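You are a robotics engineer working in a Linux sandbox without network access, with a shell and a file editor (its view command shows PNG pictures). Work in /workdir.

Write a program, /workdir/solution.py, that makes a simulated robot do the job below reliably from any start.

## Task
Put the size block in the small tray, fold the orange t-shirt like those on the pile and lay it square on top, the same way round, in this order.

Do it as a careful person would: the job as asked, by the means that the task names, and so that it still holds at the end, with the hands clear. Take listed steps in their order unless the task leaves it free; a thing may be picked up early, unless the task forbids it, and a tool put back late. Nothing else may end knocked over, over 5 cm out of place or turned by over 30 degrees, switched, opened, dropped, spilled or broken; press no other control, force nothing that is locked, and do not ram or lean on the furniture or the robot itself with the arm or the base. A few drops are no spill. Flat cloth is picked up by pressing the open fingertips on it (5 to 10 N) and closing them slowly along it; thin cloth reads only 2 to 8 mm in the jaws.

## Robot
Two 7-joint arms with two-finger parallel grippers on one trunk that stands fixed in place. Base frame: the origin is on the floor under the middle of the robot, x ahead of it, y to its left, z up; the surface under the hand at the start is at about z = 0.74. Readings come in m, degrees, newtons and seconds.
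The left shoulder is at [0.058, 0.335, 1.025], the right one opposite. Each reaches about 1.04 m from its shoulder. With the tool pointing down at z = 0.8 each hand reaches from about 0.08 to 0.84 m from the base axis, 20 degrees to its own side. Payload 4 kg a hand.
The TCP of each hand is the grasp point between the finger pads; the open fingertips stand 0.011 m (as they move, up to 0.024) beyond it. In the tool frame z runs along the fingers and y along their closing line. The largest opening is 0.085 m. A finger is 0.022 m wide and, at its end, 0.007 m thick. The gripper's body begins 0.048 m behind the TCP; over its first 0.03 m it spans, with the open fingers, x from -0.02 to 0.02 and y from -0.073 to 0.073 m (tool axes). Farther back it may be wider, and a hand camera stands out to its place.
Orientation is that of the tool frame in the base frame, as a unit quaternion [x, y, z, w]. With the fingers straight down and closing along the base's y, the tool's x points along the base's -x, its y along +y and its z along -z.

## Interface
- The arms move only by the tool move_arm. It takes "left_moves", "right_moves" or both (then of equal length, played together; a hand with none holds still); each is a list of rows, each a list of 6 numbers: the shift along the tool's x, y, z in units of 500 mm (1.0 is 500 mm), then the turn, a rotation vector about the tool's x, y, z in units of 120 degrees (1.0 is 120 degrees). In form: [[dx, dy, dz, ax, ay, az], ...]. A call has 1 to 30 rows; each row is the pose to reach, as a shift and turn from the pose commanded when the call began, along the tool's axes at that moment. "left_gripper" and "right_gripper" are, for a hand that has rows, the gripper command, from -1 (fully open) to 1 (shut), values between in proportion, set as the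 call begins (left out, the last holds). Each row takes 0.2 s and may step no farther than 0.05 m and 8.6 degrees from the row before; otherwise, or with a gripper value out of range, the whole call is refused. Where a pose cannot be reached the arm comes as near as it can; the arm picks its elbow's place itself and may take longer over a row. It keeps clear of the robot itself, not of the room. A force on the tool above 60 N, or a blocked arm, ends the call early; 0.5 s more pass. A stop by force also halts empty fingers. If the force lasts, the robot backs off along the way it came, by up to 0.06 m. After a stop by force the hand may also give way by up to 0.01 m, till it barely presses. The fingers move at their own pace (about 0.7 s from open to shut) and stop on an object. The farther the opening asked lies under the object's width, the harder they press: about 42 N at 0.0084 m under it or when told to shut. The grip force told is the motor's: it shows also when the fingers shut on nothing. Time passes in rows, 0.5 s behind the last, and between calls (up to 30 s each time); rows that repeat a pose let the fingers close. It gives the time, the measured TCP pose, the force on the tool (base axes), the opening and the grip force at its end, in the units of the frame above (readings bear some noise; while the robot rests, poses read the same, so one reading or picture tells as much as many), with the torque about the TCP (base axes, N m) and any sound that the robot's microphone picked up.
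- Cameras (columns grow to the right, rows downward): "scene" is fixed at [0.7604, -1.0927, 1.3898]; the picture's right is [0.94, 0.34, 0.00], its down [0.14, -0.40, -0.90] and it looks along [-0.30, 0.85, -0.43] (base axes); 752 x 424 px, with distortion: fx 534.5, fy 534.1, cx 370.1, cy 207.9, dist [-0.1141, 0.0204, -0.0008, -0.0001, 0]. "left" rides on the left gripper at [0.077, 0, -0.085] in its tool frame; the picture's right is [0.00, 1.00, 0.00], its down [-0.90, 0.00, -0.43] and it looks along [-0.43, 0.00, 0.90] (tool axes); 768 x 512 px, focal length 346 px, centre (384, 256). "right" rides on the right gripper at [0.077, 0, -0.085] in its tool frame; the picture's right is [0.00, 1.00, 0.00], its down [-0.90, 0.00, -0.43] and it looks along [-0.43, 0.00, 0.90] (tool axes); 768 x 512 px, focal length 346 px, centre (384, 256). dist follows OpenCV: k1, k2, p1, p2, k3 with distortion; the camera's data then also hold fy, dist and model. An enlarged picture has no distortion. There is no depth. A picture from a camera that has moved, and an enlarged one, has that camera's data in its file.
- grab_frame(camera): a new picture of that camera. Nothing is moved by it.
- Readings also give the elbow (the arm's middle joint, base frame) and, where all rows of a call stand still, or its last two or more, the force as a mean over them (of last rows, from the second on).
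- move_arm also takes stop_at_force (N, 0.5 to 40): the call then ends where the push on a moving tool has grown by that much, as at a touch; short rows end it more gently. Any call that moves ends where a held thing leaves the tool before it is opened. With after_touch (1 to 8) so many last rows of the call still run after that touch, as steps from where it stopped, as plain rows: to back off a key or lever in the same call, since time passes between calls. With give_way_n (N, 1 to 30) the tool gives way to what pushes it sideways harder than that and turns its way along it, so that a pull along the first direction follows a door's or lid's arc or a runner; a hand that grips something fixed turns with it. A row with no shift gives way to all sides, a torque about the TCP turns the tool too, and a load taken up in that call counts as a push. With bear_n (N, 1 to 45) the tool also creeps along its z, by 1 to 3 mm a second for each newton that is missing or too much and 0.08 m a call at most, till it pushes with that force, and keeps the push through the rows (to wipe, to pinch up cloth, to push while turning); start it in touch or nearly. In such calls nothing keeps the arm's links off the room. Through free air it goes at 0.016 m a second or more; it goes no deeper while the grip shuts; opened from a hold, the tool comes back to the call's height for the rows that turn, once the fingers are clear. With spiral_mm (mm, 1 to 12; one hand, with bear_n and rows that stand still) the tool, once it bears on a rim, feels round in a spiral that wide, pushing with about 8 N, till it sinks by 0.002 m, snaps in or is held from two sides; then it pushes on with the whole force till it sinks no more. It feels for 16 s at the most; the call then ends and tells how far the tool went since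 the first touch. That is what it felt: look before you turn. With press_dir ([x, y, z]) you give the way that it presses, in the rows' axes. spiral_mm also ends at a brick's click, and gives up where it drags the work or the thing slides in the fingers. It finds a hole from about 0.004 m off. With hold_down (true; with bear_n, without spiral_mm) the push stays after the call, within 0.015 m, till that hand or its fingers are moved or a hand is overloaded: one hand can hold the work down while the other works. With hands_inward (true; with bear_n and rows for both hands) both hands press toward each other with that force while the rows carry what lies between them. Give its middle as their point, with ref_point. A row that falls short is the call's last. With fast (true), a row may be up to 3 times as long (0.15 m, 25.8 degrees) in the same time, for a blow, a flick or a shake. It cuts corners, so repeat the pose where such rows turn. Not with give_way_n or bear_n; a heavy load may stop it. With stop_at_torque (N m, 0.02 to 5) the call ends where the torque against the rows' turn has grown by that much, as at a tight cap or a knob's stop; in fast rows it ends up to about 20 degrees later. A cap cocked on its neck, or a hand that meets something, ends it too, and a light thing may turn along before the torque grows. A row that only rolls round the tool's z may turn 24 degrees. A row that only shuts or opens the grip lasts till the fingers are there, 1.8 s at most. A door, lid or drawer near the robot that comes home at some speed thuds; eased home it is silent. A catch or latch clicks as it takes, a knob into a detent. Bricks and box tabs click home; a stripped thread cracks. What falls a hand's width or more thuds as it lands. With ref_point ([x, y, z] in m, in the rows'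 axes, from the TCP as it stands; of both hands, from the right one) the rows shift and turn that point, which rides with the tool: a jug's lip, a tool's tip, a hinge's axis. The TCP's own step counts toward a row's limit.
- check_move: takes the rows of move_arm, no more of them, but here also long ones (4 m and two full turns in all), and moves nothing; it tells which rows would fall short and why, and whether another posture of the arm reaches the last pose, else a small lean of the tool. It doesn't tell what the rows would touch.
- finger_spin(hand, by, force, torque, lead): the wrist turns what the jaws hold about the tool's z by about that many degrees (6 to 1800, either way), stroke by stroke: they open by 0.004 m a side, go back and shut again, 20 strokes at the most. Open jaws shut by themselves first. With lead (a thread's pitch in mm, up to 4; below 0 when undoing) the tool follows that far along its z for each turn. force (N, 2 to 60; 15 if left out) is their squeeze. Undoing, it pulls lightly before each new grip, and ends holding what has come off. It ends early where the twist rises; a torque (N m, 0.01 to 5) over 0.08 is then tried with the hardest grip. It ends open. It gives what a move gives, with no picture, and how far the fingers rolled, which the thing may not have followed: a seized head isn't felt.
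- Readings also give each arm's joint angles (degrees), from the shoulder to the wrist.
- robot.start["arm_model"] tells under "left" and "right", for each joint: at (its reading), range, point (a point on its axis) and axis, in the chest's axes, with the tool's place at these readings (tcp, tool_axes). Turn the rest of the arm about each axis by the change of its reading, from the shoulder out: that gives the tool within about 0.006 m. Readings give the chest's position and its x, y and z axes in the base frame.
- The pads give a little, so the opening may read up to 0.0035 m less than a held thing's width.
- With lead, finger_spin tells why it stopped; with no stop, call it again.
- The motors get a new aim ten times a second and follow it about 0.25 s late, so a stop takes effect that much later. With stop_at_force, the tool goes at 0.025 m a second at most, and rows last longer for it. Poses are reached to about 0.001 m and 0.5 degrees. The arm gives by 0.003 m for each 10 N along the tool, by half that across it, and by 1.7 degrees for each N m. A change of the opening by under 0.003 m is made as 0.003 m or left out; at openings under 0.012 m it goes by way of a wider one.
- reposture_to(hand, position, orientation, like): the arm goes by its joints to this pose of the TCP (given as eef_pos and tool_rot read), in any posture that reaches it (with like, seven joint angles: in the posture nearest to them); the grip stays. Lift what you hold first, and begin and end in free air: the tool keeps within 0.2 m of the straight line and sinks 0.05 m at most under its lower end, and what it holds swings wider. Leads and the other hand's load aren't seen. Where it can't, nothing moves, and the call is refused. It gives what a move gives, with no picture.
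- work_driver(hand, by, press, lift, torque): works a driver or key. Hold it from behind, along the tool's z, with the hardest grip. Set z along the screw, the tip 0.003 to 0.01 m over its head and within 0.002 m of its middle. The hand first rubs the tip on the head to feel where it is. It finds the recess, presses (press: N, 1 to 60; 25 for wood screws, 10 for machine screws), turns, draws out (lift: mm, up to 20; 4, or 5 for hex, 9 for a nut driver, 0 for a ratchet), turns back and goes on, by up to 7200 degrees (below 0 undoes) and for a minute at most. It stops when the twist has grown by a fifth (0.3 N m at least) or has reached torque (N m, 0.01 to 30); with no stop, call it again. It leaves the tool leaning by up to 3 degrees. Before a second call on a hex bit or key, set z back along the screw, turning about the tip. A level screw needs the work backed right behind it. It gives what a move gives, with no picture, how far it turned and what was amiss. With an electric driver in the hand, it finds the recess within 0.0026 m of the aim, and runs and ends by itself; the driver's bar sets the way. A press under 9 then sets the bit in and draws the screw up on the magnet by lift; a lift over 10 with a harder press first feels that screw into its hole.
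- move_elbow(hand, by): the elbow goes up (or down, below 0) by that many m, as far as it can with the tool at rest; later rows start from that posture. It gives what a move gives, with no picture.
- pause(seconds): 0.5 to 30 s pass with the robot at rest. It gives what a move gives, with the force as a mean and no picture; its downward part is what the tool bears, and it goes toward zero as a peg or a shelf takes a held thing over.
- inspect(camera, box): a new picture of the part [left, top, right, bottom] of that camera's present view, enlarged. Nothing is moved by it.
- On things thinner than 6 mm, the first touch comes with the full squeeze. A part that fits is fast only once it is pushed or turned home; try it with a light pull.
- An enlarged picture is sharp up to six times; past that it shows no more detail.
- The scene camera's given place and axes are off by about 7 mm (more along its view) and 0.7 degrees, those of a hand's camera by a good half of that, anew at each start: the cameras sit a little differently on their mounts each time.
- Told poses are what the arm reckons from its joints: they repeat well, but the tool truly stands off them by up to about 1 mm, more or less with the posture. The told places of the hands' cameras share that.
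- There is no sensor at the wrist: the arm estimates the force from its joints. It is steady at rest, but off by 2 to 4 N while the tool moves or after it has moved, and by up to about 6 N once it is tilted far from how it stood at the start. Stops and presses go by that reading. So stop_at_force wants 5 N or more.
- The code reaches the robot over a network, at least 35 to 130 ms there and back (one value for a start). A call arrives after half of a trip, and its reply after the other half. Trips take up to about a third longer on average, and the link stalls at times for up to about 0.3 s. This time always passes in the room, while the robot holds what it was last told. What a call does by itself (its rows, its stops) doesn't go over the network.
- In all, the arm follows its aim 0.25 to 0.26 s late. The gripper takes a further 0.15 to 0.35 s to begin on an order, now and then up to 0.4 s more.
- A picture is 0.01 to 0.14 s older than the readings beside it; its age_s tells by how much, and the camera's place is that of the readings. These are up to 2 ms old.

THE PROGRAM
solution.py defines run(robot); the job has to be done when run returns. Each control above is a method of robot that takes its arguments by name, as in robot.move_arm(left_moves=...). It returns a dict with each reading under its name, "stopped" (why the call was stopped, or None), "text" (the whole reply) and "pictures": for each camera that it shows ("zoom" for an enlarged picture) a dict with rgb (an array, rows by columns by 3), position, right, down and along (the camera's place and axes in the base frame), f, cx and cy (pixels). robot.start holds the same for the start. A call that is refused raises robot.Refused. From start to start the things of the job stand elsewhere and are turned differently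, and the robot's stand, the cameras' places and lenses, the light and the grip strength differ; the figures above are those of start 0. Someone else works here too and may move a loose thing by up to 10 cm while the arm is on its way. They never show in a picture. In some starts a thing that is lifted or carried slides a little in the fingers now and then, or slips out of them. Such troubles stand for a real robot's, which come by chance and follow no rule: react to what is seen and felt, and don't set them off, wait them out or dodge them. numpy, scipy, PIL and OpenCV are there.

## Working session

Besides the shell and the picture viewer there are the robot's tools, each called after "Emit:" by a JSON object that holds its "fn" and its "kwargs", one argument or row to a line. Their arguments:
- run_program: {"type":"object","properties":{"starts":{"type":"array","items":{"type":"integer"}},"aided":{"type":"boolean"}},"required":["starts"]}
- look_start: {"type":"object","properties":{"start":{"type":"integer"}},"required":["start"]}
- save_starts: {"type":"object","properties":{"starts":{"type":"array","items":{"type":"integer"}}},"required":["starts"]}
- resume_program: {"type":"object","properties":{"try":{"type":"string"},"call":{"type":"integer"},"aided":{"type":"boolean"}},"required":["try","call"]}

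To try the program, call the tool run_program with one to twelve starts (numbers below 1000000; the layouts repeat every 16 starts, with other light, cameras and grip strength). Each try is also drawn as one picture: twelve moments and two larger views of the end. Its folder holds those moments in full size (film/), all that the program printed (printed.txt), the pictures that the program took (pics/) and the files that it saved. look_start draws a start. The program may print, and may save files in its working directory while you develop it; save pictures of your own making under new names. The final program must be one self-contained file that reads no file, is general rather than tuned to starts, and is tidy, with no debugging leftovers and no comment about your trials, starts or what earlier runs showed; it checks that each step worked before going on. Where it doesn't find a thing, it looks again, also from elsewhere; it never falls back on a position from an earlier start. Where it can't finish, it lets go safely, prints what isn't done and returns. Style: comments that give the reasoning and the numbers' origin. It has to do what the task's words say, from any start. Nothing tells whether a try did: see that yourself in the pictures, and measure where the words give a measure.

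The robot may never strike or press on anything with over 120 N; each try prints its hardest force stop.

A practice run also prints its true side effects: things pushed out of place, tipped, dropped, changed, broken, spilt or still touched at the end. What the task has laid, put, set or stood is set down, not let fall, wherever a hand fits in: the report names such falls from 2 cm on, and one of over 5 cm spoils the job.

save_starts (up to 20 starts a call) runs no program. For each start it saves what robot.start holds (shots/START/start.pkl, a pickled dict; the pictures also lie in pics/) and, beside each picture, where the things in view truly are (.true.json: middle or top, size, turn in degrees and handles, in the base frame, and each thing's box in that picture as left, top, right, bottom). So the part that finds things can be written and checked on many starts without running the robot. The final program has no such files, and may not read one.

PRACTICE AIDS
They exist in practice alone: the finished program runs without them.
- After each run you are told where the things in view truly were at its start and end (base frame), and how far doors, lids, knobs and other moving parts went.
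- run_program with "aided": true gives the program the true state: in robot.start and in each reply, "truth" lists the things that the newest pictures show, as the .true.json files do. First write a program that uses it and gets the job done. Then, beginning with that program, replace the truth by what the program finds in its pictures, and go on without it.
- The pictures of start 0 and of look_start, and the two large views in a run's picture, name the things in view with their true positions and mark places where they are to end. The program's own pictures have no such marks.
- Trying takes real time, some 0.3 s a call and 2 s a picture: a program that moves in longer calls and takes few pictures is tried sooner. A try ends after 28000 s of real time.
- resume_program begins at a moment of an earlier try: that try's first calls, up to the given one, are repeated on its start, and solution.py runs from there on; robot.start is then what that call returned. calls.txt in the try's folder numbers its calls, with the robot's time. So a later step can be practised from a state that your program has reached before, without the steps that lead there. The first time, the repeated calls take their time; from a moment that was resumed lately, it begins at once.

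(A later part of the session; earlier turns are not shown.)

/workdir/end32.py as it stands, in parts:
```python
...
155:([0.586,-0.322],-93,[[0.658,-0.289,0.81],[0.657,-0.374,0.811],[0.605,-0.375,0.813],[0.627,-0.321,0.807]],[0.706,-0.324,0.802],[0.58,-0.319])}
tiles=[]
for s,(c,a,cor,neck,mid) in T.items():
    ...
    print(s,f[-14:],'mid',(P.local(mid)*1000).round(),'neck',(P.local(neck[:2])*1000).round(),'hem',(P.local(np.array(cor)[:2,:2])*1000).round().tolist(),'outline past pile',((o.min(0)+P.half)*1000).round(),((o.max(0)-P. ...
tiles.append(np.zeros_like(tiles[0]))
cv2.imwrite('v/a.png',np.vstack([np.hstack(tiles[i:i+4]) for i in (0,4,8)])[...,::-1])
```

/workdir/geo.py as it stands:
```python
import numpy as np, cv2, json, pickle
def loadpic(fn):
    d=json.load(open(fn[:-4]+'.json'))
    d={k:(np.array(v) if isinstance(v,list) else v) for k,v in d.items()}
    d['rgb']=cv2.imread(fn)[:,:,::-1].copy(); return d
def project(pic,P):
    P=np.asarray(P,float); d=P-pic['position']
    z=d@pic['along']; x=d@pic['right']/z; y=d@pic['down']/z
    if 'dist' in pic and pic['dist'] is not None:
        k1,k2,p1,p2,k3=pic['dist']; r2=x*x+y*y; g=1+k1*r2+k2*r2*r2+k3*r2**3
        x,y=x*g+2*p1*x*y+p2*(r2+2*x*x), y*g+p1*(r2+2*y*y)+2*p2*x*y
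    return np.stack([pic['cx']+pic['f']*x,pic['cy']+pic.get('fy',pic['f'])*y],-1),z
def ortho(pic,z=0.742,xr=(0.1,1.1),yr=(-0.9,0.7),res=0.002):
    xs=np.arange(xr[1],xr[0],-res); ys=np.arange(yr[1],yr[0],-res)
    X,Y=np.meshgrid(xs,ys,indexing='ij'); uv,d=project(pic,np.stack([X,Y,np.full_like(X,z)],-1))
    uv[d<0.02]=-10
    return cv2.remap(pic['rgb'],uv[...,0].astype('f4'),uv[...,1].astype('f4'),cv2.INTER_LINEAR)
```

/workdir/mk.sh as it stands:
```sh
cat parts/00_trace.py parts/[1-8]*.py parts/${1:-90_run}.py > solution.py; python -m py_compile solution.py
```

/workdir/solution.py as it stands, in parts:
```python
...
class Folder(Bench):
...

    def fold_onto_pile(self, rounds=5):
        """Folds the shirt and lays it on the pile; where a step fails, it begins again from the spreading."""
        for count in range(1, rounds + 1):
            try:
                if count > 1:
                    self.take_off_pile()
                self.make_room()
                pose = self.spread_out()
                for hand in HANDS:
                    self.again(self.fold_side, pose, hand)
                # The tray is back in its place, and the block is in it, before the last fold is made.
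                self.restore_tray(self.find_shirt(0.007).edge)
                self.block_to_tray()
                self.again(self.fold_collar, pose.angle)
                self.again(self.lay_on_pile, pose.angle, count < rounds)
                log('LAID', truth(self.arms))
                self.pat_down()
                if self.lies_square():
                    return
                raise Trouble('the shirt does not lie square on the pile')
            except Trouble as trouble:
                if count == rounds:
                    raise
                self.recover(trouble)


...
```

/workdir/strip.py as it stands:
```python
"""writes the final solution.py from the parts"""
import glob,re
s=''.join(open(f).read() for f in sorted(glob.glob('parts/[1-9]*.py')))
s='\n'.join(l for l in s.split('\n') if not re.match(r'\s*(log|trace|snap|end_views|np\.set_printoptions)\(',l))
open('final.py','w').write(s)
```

Emit:
{"fn": "run_program", "kwargs": {
  "starts": [144,147,131,152],
  "aided": true
}}

```text
start 144: the program crashed; ended at 166 s after 103 calls; force stops 0; side effects: none; picture: runs/033_start144/film.png
truly, at the start (base frame, m): size block middle [0.549, -0.363, 0.811], turned -60.0 degrees; tee dish top [0.448, 0.259, 0.744], turned -38.0 degrees; orange t-shirt middle [0.632, -0.028, 0.773], its own corners (two of the hem, then the upper outer ends) [[0.619, -0.078, 0.775], [0.604, -0.059, 0.741], [0.629, 0.012, 0.741], [0.687, -0.135, 0.751]], the middle of its top edge [0.695, -0.018, 0.742], 17% lying open; small tray middle [0.448, 0.259, 0.748], turned -38.0 degrees; folded orange t-shirt middle [0.571, -0.35, 0.792], turned -68.0 degrees; folded orange t-shirt middle [0.578, -0.356, 0.771], turned -67.0 degrees;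 folded orange t-shirt middle [0.581, -0.347, 0.75], turned -70.0 degrees
truly, at the end (base frame, m): size block middle [0.779, 0.369, 0.753], turned 0.0 degrees; tee dish top [0.781, 0.368, 0.744], turned 0.0 degrees; orange t-shirt middle [0.632, -0.028, 0.773], its own corners (two of the hem, then the upper outer ends) [[0.619, -0.078, 0.775], [0.604, -0.059, 0.741], [0.629, 0.012, 0.741], [0.687, -0.135, 0.751]], the middle of its top edge [0.695, -0.018, 0.742], 17% lying open
{'left': array([-0.005,  0.004,  0.   , -0.005, -0.002, -0.001]), 'right': array([ 0.003, -0.003, -0.   ,  0.001, -0.003,  0.004])}
aside True 165.4
practice build: only part of the job

start 147: the program crashed; ended at 121 s after 52 calls; force stops 0; side effects: none; picture: runs/033_start147/film.png
truly, at the start (base frame, m): size block middle [0.498, -0.567, 0.811], turned -58.0 degrees; tee dish top [0.442, 0.114, 0.744], turned -14.0 degrees; orange t-shirt middle [0.489, -0.071, 0.773], its own corners (two of the hem, then the upper outer ends) [[0.465, -0.117, 0.775], [0.454, -0.095, 0.741], [0.494, -0.031, 0.741], [0.52, -0.187, 0.751]], the middle of its top edge [0.552, -0.074, 0.742], 17% lying open; small tray middle [0.442, 0.114, 0.748], turned -14.0 degrees; folded orange t-shirt middle [0.52, -0.554, 0.792], turned -66.0 degrees; folded orange t-shirt middle [0.526, -0.559, 0.771], turned -65.0 degrees; folded orange t-shirt middle [0.529, -0.551, 0.75], turned -67.0 degrees
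truly, at the end (base frame, m): size block middle [0.498, -0.567, 0.811], turned -58.0 degrees; tee dish top [0.442, 0.114, 0.744], turned -14.0 degrees; orange t-shirt middle [0.489, -0.071, 0.773], its own corners (two of the hem, then the upper outer ends) [[0.465, -0.117, 0.775], [0.454, -0.095, 0.741], [0.494, -0.031, 0.741], [0.52, -0.187, 0.751]], the middle of its top edge [0.552, -0.074, 0.742], 17% lying open; small tray middle [0.442, 0.114, 0.748], turned -14.0 degrees; folded orange t-shirt middle [0.52, -0.554, 0.792], turned -66.0 degrees; folded orange t-shirt middle [0.526, -0.559, 0.771], turned -65.0 degrees; folded orange t-shirt middle [0.529, -0.551, 0.75], turned -67.0 degrees
new {'left': 50.0, 'right': 0.0} a pinch took no cloth | 
path True None
new {'left': 50.0, 'right': 0.0} a pinch took no cloth | 
path True None
old {'left': 25, 'right': 60} the hands did not get to the cloth | clock: 121.3
left_eef_pos: [0.291, -0.0421, 0.8722]
left_tool_rot: [0.712, -0.669, 0.154, 0.148]
left_force: [-0.1, -0.4, 2.4]
left_moment: [0.24, -0.19, -0.22]
left_width: 0.05
left_gripper_force: 0.0
left_joint angles: [-2.0, 52.7, -81.0, 122.9, 75.2, 42.4, -33.5]
left_elbow: [0.3899, 0.3522, 1.285]
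right_eef_pos: [0.2841, -0.2162, 0.871]
right_tool_rot: [0.668, 0.57, 0.328, -0.349]
right_force:
practice build: only part of the job

start 131: the program crashed; ended at 118 s after 53 calls; force stops 0; side effects: none; picture: runs/033_start131/film.png
truly, at the start (base frame, m): size block middle [0.498, -0.567, 0.811], turned -58.0 degrees; tee dish top [0.442, 0.114, 0.744], turned -14.0 degrees; orange t-shirt middle [0.489, -0.071, 0.773], its own corners (two of the hem, then the upper outer ends) [[0.465, -0.117, 0.775], [0.454, -0.095, 0.741], [0.494, -0.031, 0.741], [0.52, -0.187, 0.751]], the middle of its top edge [0.552, -0.074, 0.742], 17% lying open; small tray middle [0.442, 0.114, 0.748], turned -14.0 degrees; folded orange t-shirt middle [0.52, -0.554, 0.792], turned -66.0 degrees; folded orange t-shirt middle [0.526, -0.559, 0.771], turned -65.0 degrees; folded orange t-shirt middle [0.529, -0.551, 0.75], turned -67.0 degrees
truly, at the end (base frame, m): size block middle [0.498, -0.567, 0.811], turned -58.0 degrees; tee dish top [0.442, 0.114, 0.744], turned -14.0 degrees; orange t-shirt middle [0.489, -0.071, 0.773], its own corners (two of the hem, then the upper outer ends) [[0.465, -0.117, 0.775], [0.454, -0.095, 0.741], [0.494, -0.031, 0.741], [0.52, -0.187, 0.751]], the middle of its top edge [0.552, -0.074, 0.742], 17% lying open; small tray middle [0.442, 0.114, 0.748], turned -14.0 degrees; folded orange t-shirt middle [0.52, -0.554, 0.792], turned -66.0 degrees; folded orange t-shirt middle [0.526, -0.559, 0.771], turned -65.0 degrees; folded orange t-shirt middle [0.529, -0.551, 0.75], turned -67.0 degrees
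new {'left': 50.0, 'right': 0.0} a pinch took no cloth | 
path True None
new {'left': 50.0, 'right': 0.0} a pinch took no cloth | 
path True None
old {'left': 25, 'right': 60} the hands did not get to the cloth | clock: 117.7
left_eef_pos: [0.2912, -0.0423, 0.8704]
left_tool_rot: [0.704, -0.676, 0.154, 0.152]
left_force: [-0.5, -2.1, -0.2]
left_moment: [0.11, -0.22, 0.3]
left_width: 0.0499
left_gripper_force: 0.0
left_joint angles: [-2.5, 54.8, -82.5, 122.8, 76.3, 44.0, -32.4]
left_elbow: [0.4, 0.356, 1.2719]
right_eef_pos: [0.2855, -0.2167, 0.8729]
right_tool_rot: [0.66, 0.589, 0.324, -0.336]
right_force:
practice build: only part of the job

start 152: the program crashed; ended at 246 s after 139 calls; force stops 0; side effects: none; picture: runs/033_start152/film.png
truly, at the start (base frame, m): size block middle [0.461, -0.421, 0.811], turned -98.0 degrees; tee dish top [0.396, 0.263, 0.744], turned 2.0 degrees; orange t-shirt middle [0.496, -0.068, 0.773], its own corners (two of the hem, then the upper outer ends) [[0.457, -0.102, 0.775], [0.455, -0.077, 0.741], [0.515, -0.032, 0.741], [0.481, -0.187, 0.751]], the middle of its top edge [0.553, -0.094, 0.742], 17% lying open; small tray middle [0.396, 0.263, 0.748], turned 2.0 degrees; folded orange t-shirt middle [0.486, -0.425, 0.792], turned -105.0 degrees; folded orange t-shirt middle [0.487, -0.438, 0.771], turned -104.0 degrees; folded orange t-shirt middle [0.494, -0.432, 0.75], turned -107.0 degrees
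truly, at the end (base frame, m): size block middle [0.394, 0.37, 0.753], turned 2.0 degrees; tee dish top [0.399, 0.368, 0.744], turned 0.0 degrees; orange t-shirt middle [0.496, -0.068, 0.773], its own corners (two of the hem, then the upper outer ends) [[0.457, -0.102, 0.775], [0.455, -0.077, 0.741], [0.515, -0.032, 0.741], [0.481, -0.187, 0.751]], the middle of its top edge [0.553, -0.094, 0.742], 17% lying open
Trying again: a move was cut short (stopped in row 2 (right hand): the held thing left the tool; the commanded pose is now the measured one).
{'left': array([-0.   ,  0.003, -0.   ,  0.002, -0.002, -0.002]), 'right': array([ 0.004, -0.004, -0.   ,  0.   , -0.002,  0.003])}
aside True 246.0
practice build: only part of the job
```

```bash
cd /workdir; grep -E "hold" runs/033_start147/log.txt | cut -c1-200 | head -4; grep -E "^mount|tray" runs/033_start144/log.txt runs/033_start152/log.txt | cut -c1-210; python strip.py && awk 'length>124{print FNR": "length}' final.py; cp final.py old/final_034.py; sed 's/def fold_onto_pile(self, rounds=5)/def fold_onto_pile(self, rounds=1)/' final.py > solution.py; diff final.py solution.py; python -m py_compile solution.py && timeout 200 python smoke.py 2>&1 | tail -3 | cut -c1-200
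```

```text
    47.7 w  42 hold None  |l 0.286 -0.042 0.772 F4.1 w50.4 q-17,93,-76,136,133,40,-41 s84 |r 0.280 -0.200 0.768 F1.7 w50.0 q-17,74,-88,140,81,76,-36 s78
    49.3 w  43 hold 0.0  |l 0.286 -0.043 0.770 F2.9 w0.0 q-17,94,-76,136,133,40,-41 s84 |r 0.281 -0.200 0.766 F1.3 w0.0 q-17,74,-87,140,82,76,-35 s78
    56.1 w  51 hold 0.025  |l 0.709 -0.080 0.787 F1.6 w24.8 q3,84,-79,55,73,56,43 s78 |r 0.691 -0.236 0.789 F0.0 w24.8 q-36,94,-101,83,91,71,43 s102
    81.6 w  72 hold None  |l 0.267 -0.020 0.770 F3.4 w50.4 q-18,88,-69,140,145,36,-54 s76 |r 0.260 -0.176 0.768 F2.4 w50.4 q-10,63,-78,141,81,62,-41 s63
runs/033_start144/log.txt:tray [0.456 0.255] 141.22664648986154 [0.054 0.045] block [ 0.551 -0.365] 119.30737945073435 [0.025 0.021] 0.07999999999999999
runs/033_start144/log.txt:tray [0.455 0.255] 141.09963579469445 [0.054 0.045] block [0.452 0.258] 141.7027611136487 [0.022 0.02 ] 0.01
runs/033_start144/log.txt:mount [-2.176  4.558  0.398] [-0.168 -0.355 -0.175] [0.446 0.262 0.751] [ 1.607 20.228  1.166  0.854  0.99   0.621  0.606]
runs/033_start144/log.txt:mount [-4.606  3.578  0.304] [-0.265 -0.111 -0.061] [0.447 0.261 0.749] [0.206 0.148 0.174 0.214 0.132 0.214]
runs/033_start144/log.txt:mount [ 3.146 -3.12  -0.232] [ 0.052 -0.155  0.221] [ 0.528 -0.363  0.789] [0.261 0.075 0.044 0.641 0.338 0.482 0.491]
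runs/033_start144/log.txt:tray [0.453 0.259] 141.56863885207827 goal [0.78 0.37] 180.0
runs/033_start144/log.txt:  tray grip 0.007853119826418524 -127.50927524937481 (np.float64(0.0), np.float64(-0.052190955577594865)) 10 37.50927524937481
runs/033_start144/log.txt:tray [0.779 0.363] -179.89559901220287 goal [0.78 0.37] 180.0
runs/033_start152/log.txt:tray [0.396 0.264] 1.6265428053971391 [0.054 0.046] block [ 0.461 -0.419] 83.53040540138946 [0.025 0.02 ] 0.07999999999999999
runs/033_start152/log.txt:tray [0.397 0.264] -178.52879722034447 [0.054 0.046] block [ 0.552 -0.458] 82.95813290424672 [0.026 0.02 ] 0.07999999999999999
runs/033_start152/log.txt:tray [0.396 0.264] -178.03833233181018 [0.054 0.046] block [0.391 0.268] -177.64106768427138 [0.024 0.02 ] 0.019999999999999997
runs/033_start152/log.txt:mount [1.413 3.942 0.953] [ 0.235 -0.323 -0.191] [0.39  0.267 0.755] [ 0.953 24.194  1.509  0.694  0.473  0.911  0.47 ]
runs/033_start152/log.txt:mount [-0.443  2.76  -0.021] [ 0.135 -0.119 -0.108] [0.391 0.267 0.754] [0.414 0.245 0.14  0.057 0.201 0.494]
runs/033_start152/log.txt:mount [ 4.301 -3.707 -0.375] [ 0.008 -0.114  0.174] [ 0.445 -0.408  0.798] [0.258 0.141 0.107 0.218 0.323 0.163 0.281]
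runs/033_start152/log.txt:tray [0.397 0.264] -178.72863074627907 goal [0.4  0.37] -180.0
runs/033_start152/log.txt:  tray grip 0.01 -87.95424069792983 (np.float64(0.0), np.float64(0.05294280108718472)) 10 -2.0457593020701665
runs/033_start152/log.txt:tray [0.399 0.367] -179.31783982962656 goal [0.4  0.37] -180.0
1307c1307
<     def fold_onto_pile(self, rounds=5):
---
>     def fold_onto_pile(self, rounds=1):
    st=s.state(''); z=st[hand+'_elbow'][2]+by; sw=S.swivel(st,hand)
                                                  ^^^^^^^^
AttributeError: module 'solution' has no attribute 'swivel'
```

```bash
cd /workdir; sh mk.sh; timeout 200 python smoke.py "S.Folder.fold_onto_pile.__defaults__=(1,)" 2>&1 | tail -6 | cut -c1-220; sed 's/def fold_onto_pile(self, rounds=5)/def fold_onto_pile(self, rounds=1)/' final.py > solution.py; diff final.py solution.py; python -m py_compile solution.py
```

```text
STRIP [ 0.524 -0.001] -4.1873814349113445 [0.452 0.191] out 0.014773627555980995 0.23928267437457282 {'left': array([-0.209,  0.071]), 'right': array([-0.207, -0.071])} {'left': 25.0, 'right': 25.0}
pile [ 0.591 -0.425] 164.23223656856862 [0.112 0.102] 1057 [ 0.552 -0.408] 0.06600473426569334
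BUNDLE [ 0.621 -0.007] -2.1567903330773106 fit [0.184 0.19 ] extent [0.191 0.194] out [-0.002 -0.002] [0.004 0.003] fill 0.940 print 1133 [0.107 0.01 ] truth None
LAID None
END 1051 [-0.023  0.001] [-0.006 -0.011] [-0.003  0.006] None
shorts []
1307c1307
<     def fold_onto_pile(self, rounds=5):
---
>     def fold_onto_pile(self, rounds=1):
```

Emit:
{"fn": "run_program", "kwargs": {
  "starts": [156,157,158,159,160,161,162,163,164,165,166,167]
}}

```text
start 156: the program ran to its end; ended at 1077 s after 494 calls; force stops 0; side effects: none; picture: runs/034_start156/film.png
truly, at the start (base frame, m): size block middle [0.591, -0.412, 0.811], turned -106.0 degrees; tee dish top [0.607, 0.243, 0.744], turned 5.0 degrees; orange t-shirt middle [0.711, -0.076, 0.773], its own corners (two of the hem, then the upper outer ends) [[0.67, -0.107, 0.775], [0.67, -0.082, 0.741], [0.733, -0.042, 0.741], [0.689, -0.194, 0.751]], the middle of its top edge [0.767, -0.106, 0.742], 17% lying open; folded orange t-shirt middle [0.615, -0.42, 0.792], turned -114.0 degrees; folded orange t-shirt middle [0.615, -0.426, 0.771], turned -113.0 degrees; folded orange t-shirt middle [0.622, -0.421, 0.75], turned -116.0 degrees; small tray middle [0.607, 0.243, 0.748], turned 5.0 degrees
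truly, at the end (base frame, m): size block middle [0.608, 0.244, 0.753], turned -1.0 degrees; tee dish top [0.608, 0.244, 0.744], turned 4.0 degrees; orange t-shirt middle [0.654, 0.036, 0.746], its own corners (two of the hem, then the upper outer ends) [[0.911, 0.189, 0.744], [0.888, -0.133, 0.75], [0.548, -0.181, 0.741], [0.554, 0.206, 0.746]], the middle of its top edge [0.466, 0.053, 0.745], 86% lying open
Trying again: a move was cut short (stopped in row 13 (left hand): the held thing left the tool; the commanded pose is now the measured one).
Stopped: the shirt could not be spread out.
Not done: the shirt is not folded neatly onto the pile.

start 157: the program ran to its end; ended at 679 s after 356 calls; force stops 0; side effects: none; picture: runs/034_start157/film.png
truly, at the start (base frame, m): size block middle [0.531, -0.399, 0.811], turned -74.0 degrees; tee dish top [0.478, 0.226, 0.744], turned -11.0 degrees; orange t-shirt middle [0.529, -0.011, 0.773], its own corners (two of the hem, then the upper outer ends) [[0.51, -0.058, 0.775], [0.497, -0.037, 0.741], [0.53, 0.03, 0.741], [0.57, -0.123, 0.751]], the middle of its top edge [0.592, -0.007, 0.742], 17% lying open; small tray middle [0.478, 0.226, 0.748], turned -11.0 degrees; folded orange t-shirt middle [0.556, -0.392, 0.792], turned -81.0 degrees; folded orange t-shirt middle [0.563, -0.393, 0.771], turned -80.0 degrees; folded orange t-shirt middle [0.567, -0.386, 0.75], turned -83.0 degrees
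truly, at the end (base frame, m): size block middle [0.479, 0.222, 0.753], turned -9.0 degrees; tee dish top [0.477, 0.223, 0.744], turned -11.0 degrees; orange t-shirt middle [0.545, -0.393, 0.814], its own corners (two of the hem, then the upper outer ends) [[0.636, -0.357, 0.812], [0.65, -0.404, 0.805], [0.585, -0.397, 0.807], [0.574, -0.418, 0.817]], the middle of its top edge [0.672, -0.385, 0.804], 27% lying open; folded orange t-shirt middle [0.556, -0.392, 0.792], turned -81.0 degrees; folded orange t-shirt middle [0.563, -0.393, 0.771], turned -80.0 degrees; folded orange t-shirt middle [0.567, -0.386, 0.75], turned -83.0 degrees

start 158: the program ran to its end; ended at 530 s after 287 calls; force stops 0; side effects: none; picture: runs/034_start158/film.png
truly, at the start (base frame, m): size block middle [0.687, -0.393, 0.811], turned -67.0 degrees; tee dish top [0.591, 0.211, 0.744], turned 7.0 degrees; orange t-shirt middle [0.666, -0.119, 0.773], its own corners (two of the hem, then the upper outer ends) [[0.632, -0.158, 0.775], [0.627, -0.133, 0.741], [0.681, -0.081, 0.741], [0.667, -0.239, 0.751]], the middle of its top edge [0.726, -0.137, 0.742], 18% lying open; small tray middle [0.591, 0.211, 0.748], turned 7.0 degrees; folded orange t-shirt middle [0.711, -0.384, 0.792], turned -75.0 degrees; folded orange t-shirt middle [0.717, -0.385, 0.771], turned -74.0 degrees; folded orange t-shirt middle [0.721, -0.377, 0.75], turned -76.0 degrees
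truly, at the end (base frame, m): size block middle [0.592, 0.205, 0.753], turned 4.0 degrees; tee dish top [0.594, 0.208, 0.744], turned 7.0 degrees; orange t-shirt middle [0.707, -0.392, 0.814], its own corners (two of the hem, then the upper outer ends) [[0.758, -0.327, 0.811], [0.763, -0.398, 0.814], [0.782, -0.417, 0.803], [0.747, -0.336, 0.806]], the middle of its top edge [0.834, -0.366, 0.8], 31% lying open; folded orange t-shirt middle [0.711, -0.383, 0.792], turned -75.0 degrees; folded orange t-shirt middle [0.717, -0.384, 0.771], turned -74.0 degrees; folded orange t-shirt middle [0.721, -0.376, 0.75], turned -76.0 degrees
Stopped: the shirt does not lie square on the pile.
Not done: the shirt is not folded neatly onto the pile.

start 159: the program ran to its end; ended at 618 s after 329 calls; force stops 0; side effects: none; picture: runs/034_start159/film.png
truly, at the start (base frame, m): size block middle [0.629, -0.484, 0.811], turned -74.0 degrees; tee dish top [0.568, 0.302, 0.744], turned -32.0 degrees; orange t-shirt middle [0.584, -0.053, 0.773], its own corners (two of the hem, then the upper outer ends) [[0.544, -0.085, 0.775], [0.543, -0.06, 0.741], [0.606, -0.018, 0.741], [0.563, -0.171, 0.751]], the middle of its top edge [0.64, -0.082, 0.742], 18% lying open; small tray middle [0.568, 0.302, 0.748], turned -32.0 degrees; folded orange t-shirt middle [0.654, -0.477, 0.792], turned -82.0 degrees; folded orange t-shirt middle [0.66, -0.477, 0.771], turned -81.0 degrees; folded orange t-shirt middle [0.665, -0.471, 0.75], turned -83.0 degrees
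truly, at the end (base frame, m): size block middle [0.569, 0.29, 0.753], turned -26.0 degrees; tee dish top [0.569, 0.298, 0.744], turned -32.0 degrees; orange t-shirt middle [0.656, -0.483, 0.813], its own corners (two of the hem, then the upper outer ends) [[0.72, -0.421, 0.81], [0.74, -0.518, 0.818], [0.69, -0.508, 0.81], [0.687, -0.4, 0.811]], the middle of its top edge [0.779, -0.484, 0.801], 30% lying open; folded orange t-shirt middle [0.654, -0.477, 0.792], turned -82.0 degrees; folded orange t-shirt middle [0.661, -0.478, 0.771], turned -81.0 degrees; folded orange t-shirt middle [0.665, -0.471, 0.75], turned -83.0 degrees

start 160: the program ran to its end; ended at 581 s after 313 calls; force stops 0; side effects: none; picture: runs/034_start160/film.png
truly, at the start (base frame, m): size block middle [0.549, -0.363, 0.811], turned -60.0 degrees; tee dish top [0.448, 0.259, 0.744], turned -38.0 degrees; orange t-shirt middle [0.632, -0.028, 0.773], its own corners (two of the hem, then the upper outer ends) [[0.619, -0.078, 0.775], [0.604, -0.059, 0.741], [0.629, 0.012, 0.741], [0.687, -0.135, 0.751]], the middle of its top edge [0.695, -0.018, 0.742], 17% lying open; folded orange t-shirt middle [0.571, -0.35, 0.792], turned -68.0 degrees; small tray middle [0.448, 0.259, 0.748], turned -38.0 degrees; folded orange t-shirt middle [0.578, -0.356, 0.771], turned -67.0 degrees; folded orange t-shirt middle [0.581, -0.347, 0.75], turned -70.0 degrees
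truly, at the end (base frame, m): size block middle [0.447, 0.257, 0.753], turned -39.0 degrees; tee dish top [0.448, 0.258, 0.744], turned -39.0 degrees; orange t-shirt middle [0.562, -0.351, 0.816], its own corners (two of the hem, then the upper outer ends) [[0.586, -0.306, 0.81], [0.604, -0.373, 0.811], [0.604, -0.351, 0.803], [0.605, -0.304, 0.803]], the middle of its top edge [0.694, -0.318, 0.795], 29% lying open; folded orange t-shirt middle [0.571, -0.35, 0.792], turned -68.0 degrees; folded orange t-shirt middle [0.578, -0.356, 0.771], turned -67.0 degrees; folded orange t-shirt middle [0.581, -0.347, 0.75], turned -70.0 degrees

start 161: the program ran to its end; ended at 561 s after 309 calls; force stops 0; side effects: none; picture: runs/034_start161/film.png
truly, at the start (base frame, m): size block middle [0.523, -0.317, 0.811], turned -107.0 degrees; tee dish top [0.512, 0.411, 0.744], turned 18.0 degrees; orange t-shirt middle [0.617, 0.048, 0.773], its own corners (two of the hem, then the upper outer ends) [[0.606, -0.002, 0.775], [0.59, 0.017, 0.741], [0.611, 0.088, 0.741], [0.677, -0.056, 0.751]], the middle of its top edge [0.679, 0.062, 0.742], 17% lying open; small tray middle [0.512, 0.411, 0.748], turned 18.0 degrees; folded orange t-shirt middle [0.547, -0.325, 0.792], turned -115.0 degrees; folded orange t-shirt middle [0.546, -0.33, 0.771], turned -114.0 degrees; folded orange t-shirt middle [0.554, -0.325, 0.75], turned -117.0 degrees
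truly, at the end (base frame, m): size block middle [0.516, 0.411, 0.753], turned -60.0 degrees; tee dish top [0.514, 0.411, 0.744], turned 17.0 degrees; orange t-shirt middle [0.539, -0.325, 0.814], its own corners (two of the hem, then the upper outer ends) [[0.616, -0.327, 0.81], [0.58, -0.38, 0.813], [0.55, -0.385, 0.813], [0.598, -0.348, 0.806]], the middle of its top edge [0.658, -0.374, 0.8], 29% lying open; folded orange t-shirt middle [0.547, -0.325, 0.792], turned -115.0 degrees; folded orange t-shirt middle [0.546, -0.33, 0.771], turned -114.0 degrees; folded orange t-shirt middle [0.554, -0.325, 0.75], turned -117.0 degrees

start 162: the program ran to its end; ended at 702 s after 338 calls; force stops 1, the hardest at 60 N; side effects: none; picture: runs/034_start162/film.png
truly, at the start (base frame, m): size block middle [0.434, -0.326, 0.811], turned -96.0 degrees; tee dish top [0.333, 0.297, 0.744], turned 6.0 degrees; orange t-shirt middle [0.477, 0.123, 0.773], its own corners (two of the hem, then the upper outer ends) [[0.442, 0.085, 0.775], [0.438, 0.109, 0.741], [0.493, 0.16, 0.741], [0.476, 0.003, 0.751]], the middle of its top edge [0.537, 0.103, 0.742], 18% lying open; folded orange t-shirt middle [0.46, -0.329, 0.792], turned -104.0 degrees; folded orange t-shirt middle [0.46, -0.344, 0.771], turned -103.0 degrees; folded orange t-shirt middle [0.467, -0.337, 0.75], turned -105.0 degrees; small tray middle [0.333, 0.297, 0.748], turned 6.0 degrees
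truly, at the end (base frame, m): size block middle [0.342, 0.292, 0.753], turned 7.0 degrees; tee dish top [0.337, 0.296, 0.744], turned 6.0 degrees; orange t-shirt middle [0.452, -0.334, 0.814], its own corners (two of the hem, then the upper outer ends) [[0.546, -0.313, 0.811], [0.529, -0.385, 0.811], [0.483, -0.375, 0.811], [0.501, -0.397, 0.82]], the middle of its top edge [0.574, -0.352, 0.805], 27% lying open; folded orange t-shirt middle [0.46, -0.329, 0.792], turned -104.0 degrees; folded orange t-shirt middle [0.461, -0.344, 0.771], turned -103.0 degrees; folded orange t-shirt middle [0.468, -0.337, 0.75], turned -105.0 degrees
Trying again: the load slipped out of the fingers.

start 163: the program ran to its end; ended at 590 s after 310 calls; force stops 0; side effects: none; picture: runs/034_start163/film.png
truly, at the start (base frame, m): size block middle [0.498, -0.567, 0.811], turned -58.0 degrees; tee dish top [0.442, 0.114, 0.744], turned -14.0 degrees; orange t-shirt middle [0.489, -0.071, 0.773], its own corners (two of the hem, then the upper outer ends) [[0.465, -0.117, 0.775], [0.454, -0.095, 0.741], [0.494, -0.031, 0.741], [0.52, -0.187, 0.751]], the middle of its top edge [0.552, -0.074, 0.742], 17% lying open; small tray middle [0.442, 0.114, 0.748], turned -14.0 degrees; folded orange t-shirt middle [0.52, -0.554, 0.792], turned -66.0 degrees; folded orange t-shirt middle [0.526, -0.559, 0.771], turned -65.0 degrees; folded orange t-shirt middle [0.529, -0.551, 0.75], turned -67.0 degrees
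truly, at the end (base frame, m): size block middle [0.442, 0.111, 0.753], turned 77.0 degrees; tee dish top [0.442, 0.113, 0.744], turned -13.0 degrees; orange t-shirt middle [0.508, -0.558, 0.816], its own corners (two of the hem, then the upper outer ends) [[0.536, -0.473, 0.81], [0.561, -0.582, 0.809], [0.588, -0.601, 0.814], [0.584, -0.526, 0.804]], the middle of its top edge [0.612, -0.505, 0.804], 29% lying open; folded orange t-shirt middle [0.52, -0.554, 0.792], turned -66.0 degrees; folded orange t-shirt middle [0.526, -0.559, 0.771], turned -65.0 degrees; folded orange t-shirt middle [0.529, -0.551, 0.75], turned -67.0 degrees
Stopped: the shirt does not lie square on the pile.
Not done: the shirt is not folded neatly onto the pile.

start 164: the program ran to its end; ended at 633 s after 332 calls; force stops 0; side effects: none; picture: runs/034_start164/film.png
truly, at the start (base frame, m): size block middle [0.534, -0.341, 0.811], turned -69.0 degrees; tee dish top [0.57, 0.349, 0.744], turned 17.0 degrees; orange t-shirt middle [0.488, 0.038, 0.773], its own corners (two of the hem, then the upper outer ends) [[0.464, -0.008, 0.775], [0.453, 0.015, 0.741], [0.493, 0.078, 0.741], [0.518, -0.079, 0.751]], the middle of its top edge [0.551, 0.034, 0.742], 17% lying open; folded orange t-shirt middle [0.558, -0.332, 0.792], turned -77.0 degrees; folded orange t-shirt middle [0.564, -0.332, 0.771], turned -76.0 degrees; folded orange t-shirt middle [0.569, -0.325, 0.75], turned -79.0 degrees; small tray middle [0.57, 0.349, 0.748], turned 17.0 degrees
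truly, at the end (base frame, m): size block middle [0.569, 0.341, 0.753], turned -71.0 degrees; tee dish top [0.569, 0.344, 0.744], turned 17.0 degrees; orange t-shirt middle [0.552, -0.334, 0.814], its own corners (two of the hem, then the upper outer ends) [[0.622, -0.284, 0.812], [0.62, -0.37, 0.808], [0.607, -0.345, 0.811], [0.623, -0.306, 0.808]], the middle of its top edge [0.679, -0.312, 0.803], 30% lying open; folded orange t-shirt middle [0.558, -0.332, 0.792], turned -77.0 degrees; folded orange t-shirt middle [0.564, -0.332, 0.771], turned -76.0 degrees; folded orange t-shirt middle [0.569, -0.325, 0.75], turned -79.0 degrees
Stopped: the shirt does not lie square on the pile.
Not done: the shirt is not folded neatly onto the pile.

start 165: the program ran to its end; ended at 575 s after 316 calls; force stops 0; side effects: none; picture: runs/034_start165/film.png
truly, at the start (base frame, m): size block middle [0.57, -0.514, 0.811], turned -88.0 degrees; tee dish top [0.678, 0.17, 0.744], turned -1.0 degrees; orange t-shirt middle [0.669, -0.149, 0.773], its own corners (two of the hem, then the upper outer ends) [[0.631, -0.183, 0.775], [0.629, -0.158, 0.741], [0.689, -0.113, 0.741], [0.656, -0.268, 0.751]], the middle of its top edge [0.727, -0.174, 0.742], 17% lying open; folded orange t-shirt middle [0.596, -0.514, 0.792], turned -96.0 degrees; small tray middle [0.678, 0.17, 0.748], turned -1.0 degrees; folded orange t-shirt middle [0.598, -0.525, 0.771], turned -95.0 degrees; folded orange t-shirt middle [0.604, -0.521, 0.75], turned -98.0 degrees
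truly, at the end (base frame, m): size block middle [0.681, 0.176, 0.753], turned -89.0 degrees; tee dish top [0.679, 0.172, 0.744], turned -2.0 degrees; orange t-shirt middle [0.595, -0.512, 0.814], its own corners (two of the hem, then the upper outer ends) [[0.675, -0.477, 0.809], [0.648, -0.557, 0.807], [0.608, -0.592, 0.812], [0.682, -0.527, 0.806]], the middle of its top edge [0.72, -0.533, 0.795], 30% lying open; folded orange t-shirt middle [0.596, -0.514, 0.792], turned -96.0 degrees; folded orange t-shirt middle [0.598, -0.525, 0.771], turned -95.0 degrees; folded orange t-shirt middle [0.604, -0.521, 0.75], turned -98.0 degrees
Stopped: the shirt does not lie square on the pile.
Not done: the shirt is not folded neatly onto the pile.

start 166: the program ran to its end; ended at 348 s after 191 calls; force stops 0; side effects: none; picture: runs/034_start166/film.png
truly, at the start (base frame, m): size block middle [0.57, -0.316, 0.811], turned -66.0 degrees; tee dish top [0.506, 0.349, 0.744], turned 20.0 degrees; orange t-shirt middle [0.481, -0.01, 0.773], its own corners (two of the hem, then the upper outer ends) [[0.447, -0.049, 0.775], [0.442, -0.025, 0.741], [0.495, 0.028, 0.741], [0.483, -0.13, 0.751]], the middle of its top edge [0.541, -0.028, 0.742], 18% lying open; small tray middle [0.506, 0.349, 0.748], turned 20.0 degrees; folded orange t-shirt middle [0.594, -0.306, 0.792], turned -74.0 degrees; folded orange t-shirt middle [0.6, -0.307, 0.771], turned -73.0 degrees; folded orange t-shirt middle [0.604, -0.299, 0.75], turned -76.0 degrees
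truly, at the end (base frame, m): size block middle [0.504, 0.348, 0.753], turned -71.0 degrees; tee dish top [0.506, 0.348, 0.744], turned 19.0 degrees; orange t-shirt middle [0.542, 0.131, 0.746], its own corners (two of the hem, then the upper outer ends) [[0.782, 0.267, 0.742], [0.756, -0.035, 0.742], [0.463, -0.062, 0.741], [0.428, 0.379, 0.757]], the middle of its top edge [0.346, 0.147, 0.742], 83% lying open
Stopped: the hands did not get to the cloth.
Not done: the shirt is not folded neatly onto the pile.

start 167: the program ran to its end; ended at 516 s after 274 calls; force stops 0; side effects: none; picture: runs/034_start167/film.png
truly, at the start (base frame, m): size block middle [0.661, -0.444, 0.811], turned -85.0 degrees; tee dish top [0.5, 0.166, 0.744], turned 16.0 degrees; orange t-shirt middle [0.592, -0.001, 0.773], its own corners (two of the hem, then the upper outer ends) [[0.567, -0.046, 0.775], [0.557, -0.023, 0.741], [0.598, 0.039, 0.741], [0.62, -0.118, 0.751]], the middle of its top edge [0.655, -0.005, 0.742], 18% lying open; small tray middle [0.5, 0.166, 0.748], turned 16.0 degrees
truly, at the end (base frame, m): size block middle [0.501, 0.169, 0.753], turned -75.0 degrees; tee dish top [0.502, 0.168, 0.744], turned 15.0 degrees; orange t-shirt middle [0.683, -0.443, 0.814], its own corners (two of the hem, then the upper outer ends) [[0.76, -0.385, 0.808], [0.745, -0.492, 0.81], [0.722, -0.513, 0.812], [0.742, -0.459, 0.808]], the middle of its top edge [0.807, -0.454, 0.802], 30% lying open; folded orange t-shirt middle [0.686, -0.442, 0.792], turned -93.0 degrees; folded orange t-shirt middle [0.688, -0.45, 0.771], turned -92.0 degrees; folded orange t-shirt middle [0.694, -0.447, 0.75], turned -94.0 degrees
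```

```bash
cd /workdir; cp final.py solution.py; grep -n "rounds=" solution.py; python - <<'E'
s=open('end32.py').read()
a=s.index('T={'); b=s.index('tiles=[]')
T='''T={157:([0.556,-0.392],-81,[[0.636,-0.357,0.812],[0.65,-0.404,0.805]],[0.672,-0.385,0.804],[0.545,-0.393]),
158:([0.711,-0.383],-75,[[0.758,-0.327,0.811],[0.763,-0.398,0.814]],[0.834,-0.366,0.8],[0.707,-0.392]),
159:([0.654,-0.477],-82,[[0.72,-0.421,0.81],[0.74,-0.518,0.818]],[0.779,-0.484,0.801],[0.656,-0.483]),
160:([0.571,-0.35],-68,[[0.586,-0.306,0.81],[0.604,-0.373,0.811]],[0.694,-0.318,0.795],[0.562,-0.351]),
161:([0.547,-0.325],-115,[[0.616,-0.327,0.81],[0.58,-0.38,0.813]],[0.658,-0.374,0.8],[0.539,-0.325]),
162:([0.46,-0.329],-104,[[0.546,-0.313,0.811],[0.529,-0.385,0.811]],[0.574,-0.352,0.805],[0.452,-0.334]),
163:([0.52,-0.554],-66,[[0.536,-0.473,0.81],[0.561,-0.582,0.809]],[0.612,-0.505,0.804],[0.508,-0.558]),
164:([0.558,-0.332],-77,[[0.622,-0.284,0.812],[0.62,-0.37,0.808]],[0.679,-0.312,0.803],[0.552,-0.334]),
165:([0.596,-0.514],-96,[[0.675,-0.477,0.809],[0.648,-0.557,0.807]],[0.72,-0.533,0.795],[0.595,-0.512]),
167:([0.686,-0.442],-93,[[0.76,-0.385,0.808],[0.745,-0.492,0.81]],[0.807,-0.454,0.802],[0.683,-0.443])}
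'''
s=s[:a]+T+s[b:]
s=s.replace('032_','034_').replace('tiles.append(np.zeros_like(tiles[0]))','tiles+=[np.zeros_like(tiles[0])]*2')
open('end34.py','w').write(s)
E
timeout 100 python end34.py
```

```text
1307:    def fold_onto_pile(self, rounds=5):
157 /404_right.png mid [-11.   1.] neck [116. -11.] hem [[84.0, 22.0], [91.0, -27.0]] outline past pile [ -8. -11.] [ 2. -7.]
158 /328_right.png mid [-6. -8.] neck [123. -15.] hem [[60.0, 42.0], [46.0, -28.0]] outline past pile [ -6. -29.] [18.  0.]
159 /375_right.png mid [ 1. -6.] neck [123. -24.] hem [[73.0, 46.0], [79.0, -53.0]] outline past pile [  2. -20.] [ 4. -4.]
160 /358_right.png mid [-9.  2.] neck [126. -16.] hem [[30.0, 35.0], [22.0, -34.0]] outline past pile [-6.  0.] [ 5. -2.]
161 /353_right.png mid [-7. -3.] neck [121.   3.] hem [[63.0, 27.0], [53.0, -36.0]] outline past pile [-3.  0.] [11.  6.]
162 /384_right.png mid [-7. -7.] neck [116.   5.] hem [[80.0, 36.0], [80.0, -38.0]] outline past pile [ -6. -13.] [  3. -11.]
163 /352_right.png mid [-13.   1.] neck [104.   7.] hem [[48.0, 67.0], [26.0, -42.0]] outline past pile [-11.   1.] [11. 14.]
164 /378_right.png mid [-6. -1.] neck [122.  -8.] hem [[73.0, 32.0], [52.0, -51.0]] outline past pile [-12. -10.] [-3. 12.]
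165 /359_right.png mid [-1.  2.] neck [125.  -6.] hem [[75.0, 45.0], [56.0, -37.0]] outline past pile [-1.  3.] [14. 20.]
167 /316_right.png mid [-3. -1.] neck [121.  -6.] hem [[71.0, 61.0], [62.0, -47.0]] outline past pile [  2. -12.] [8. 7.]
```

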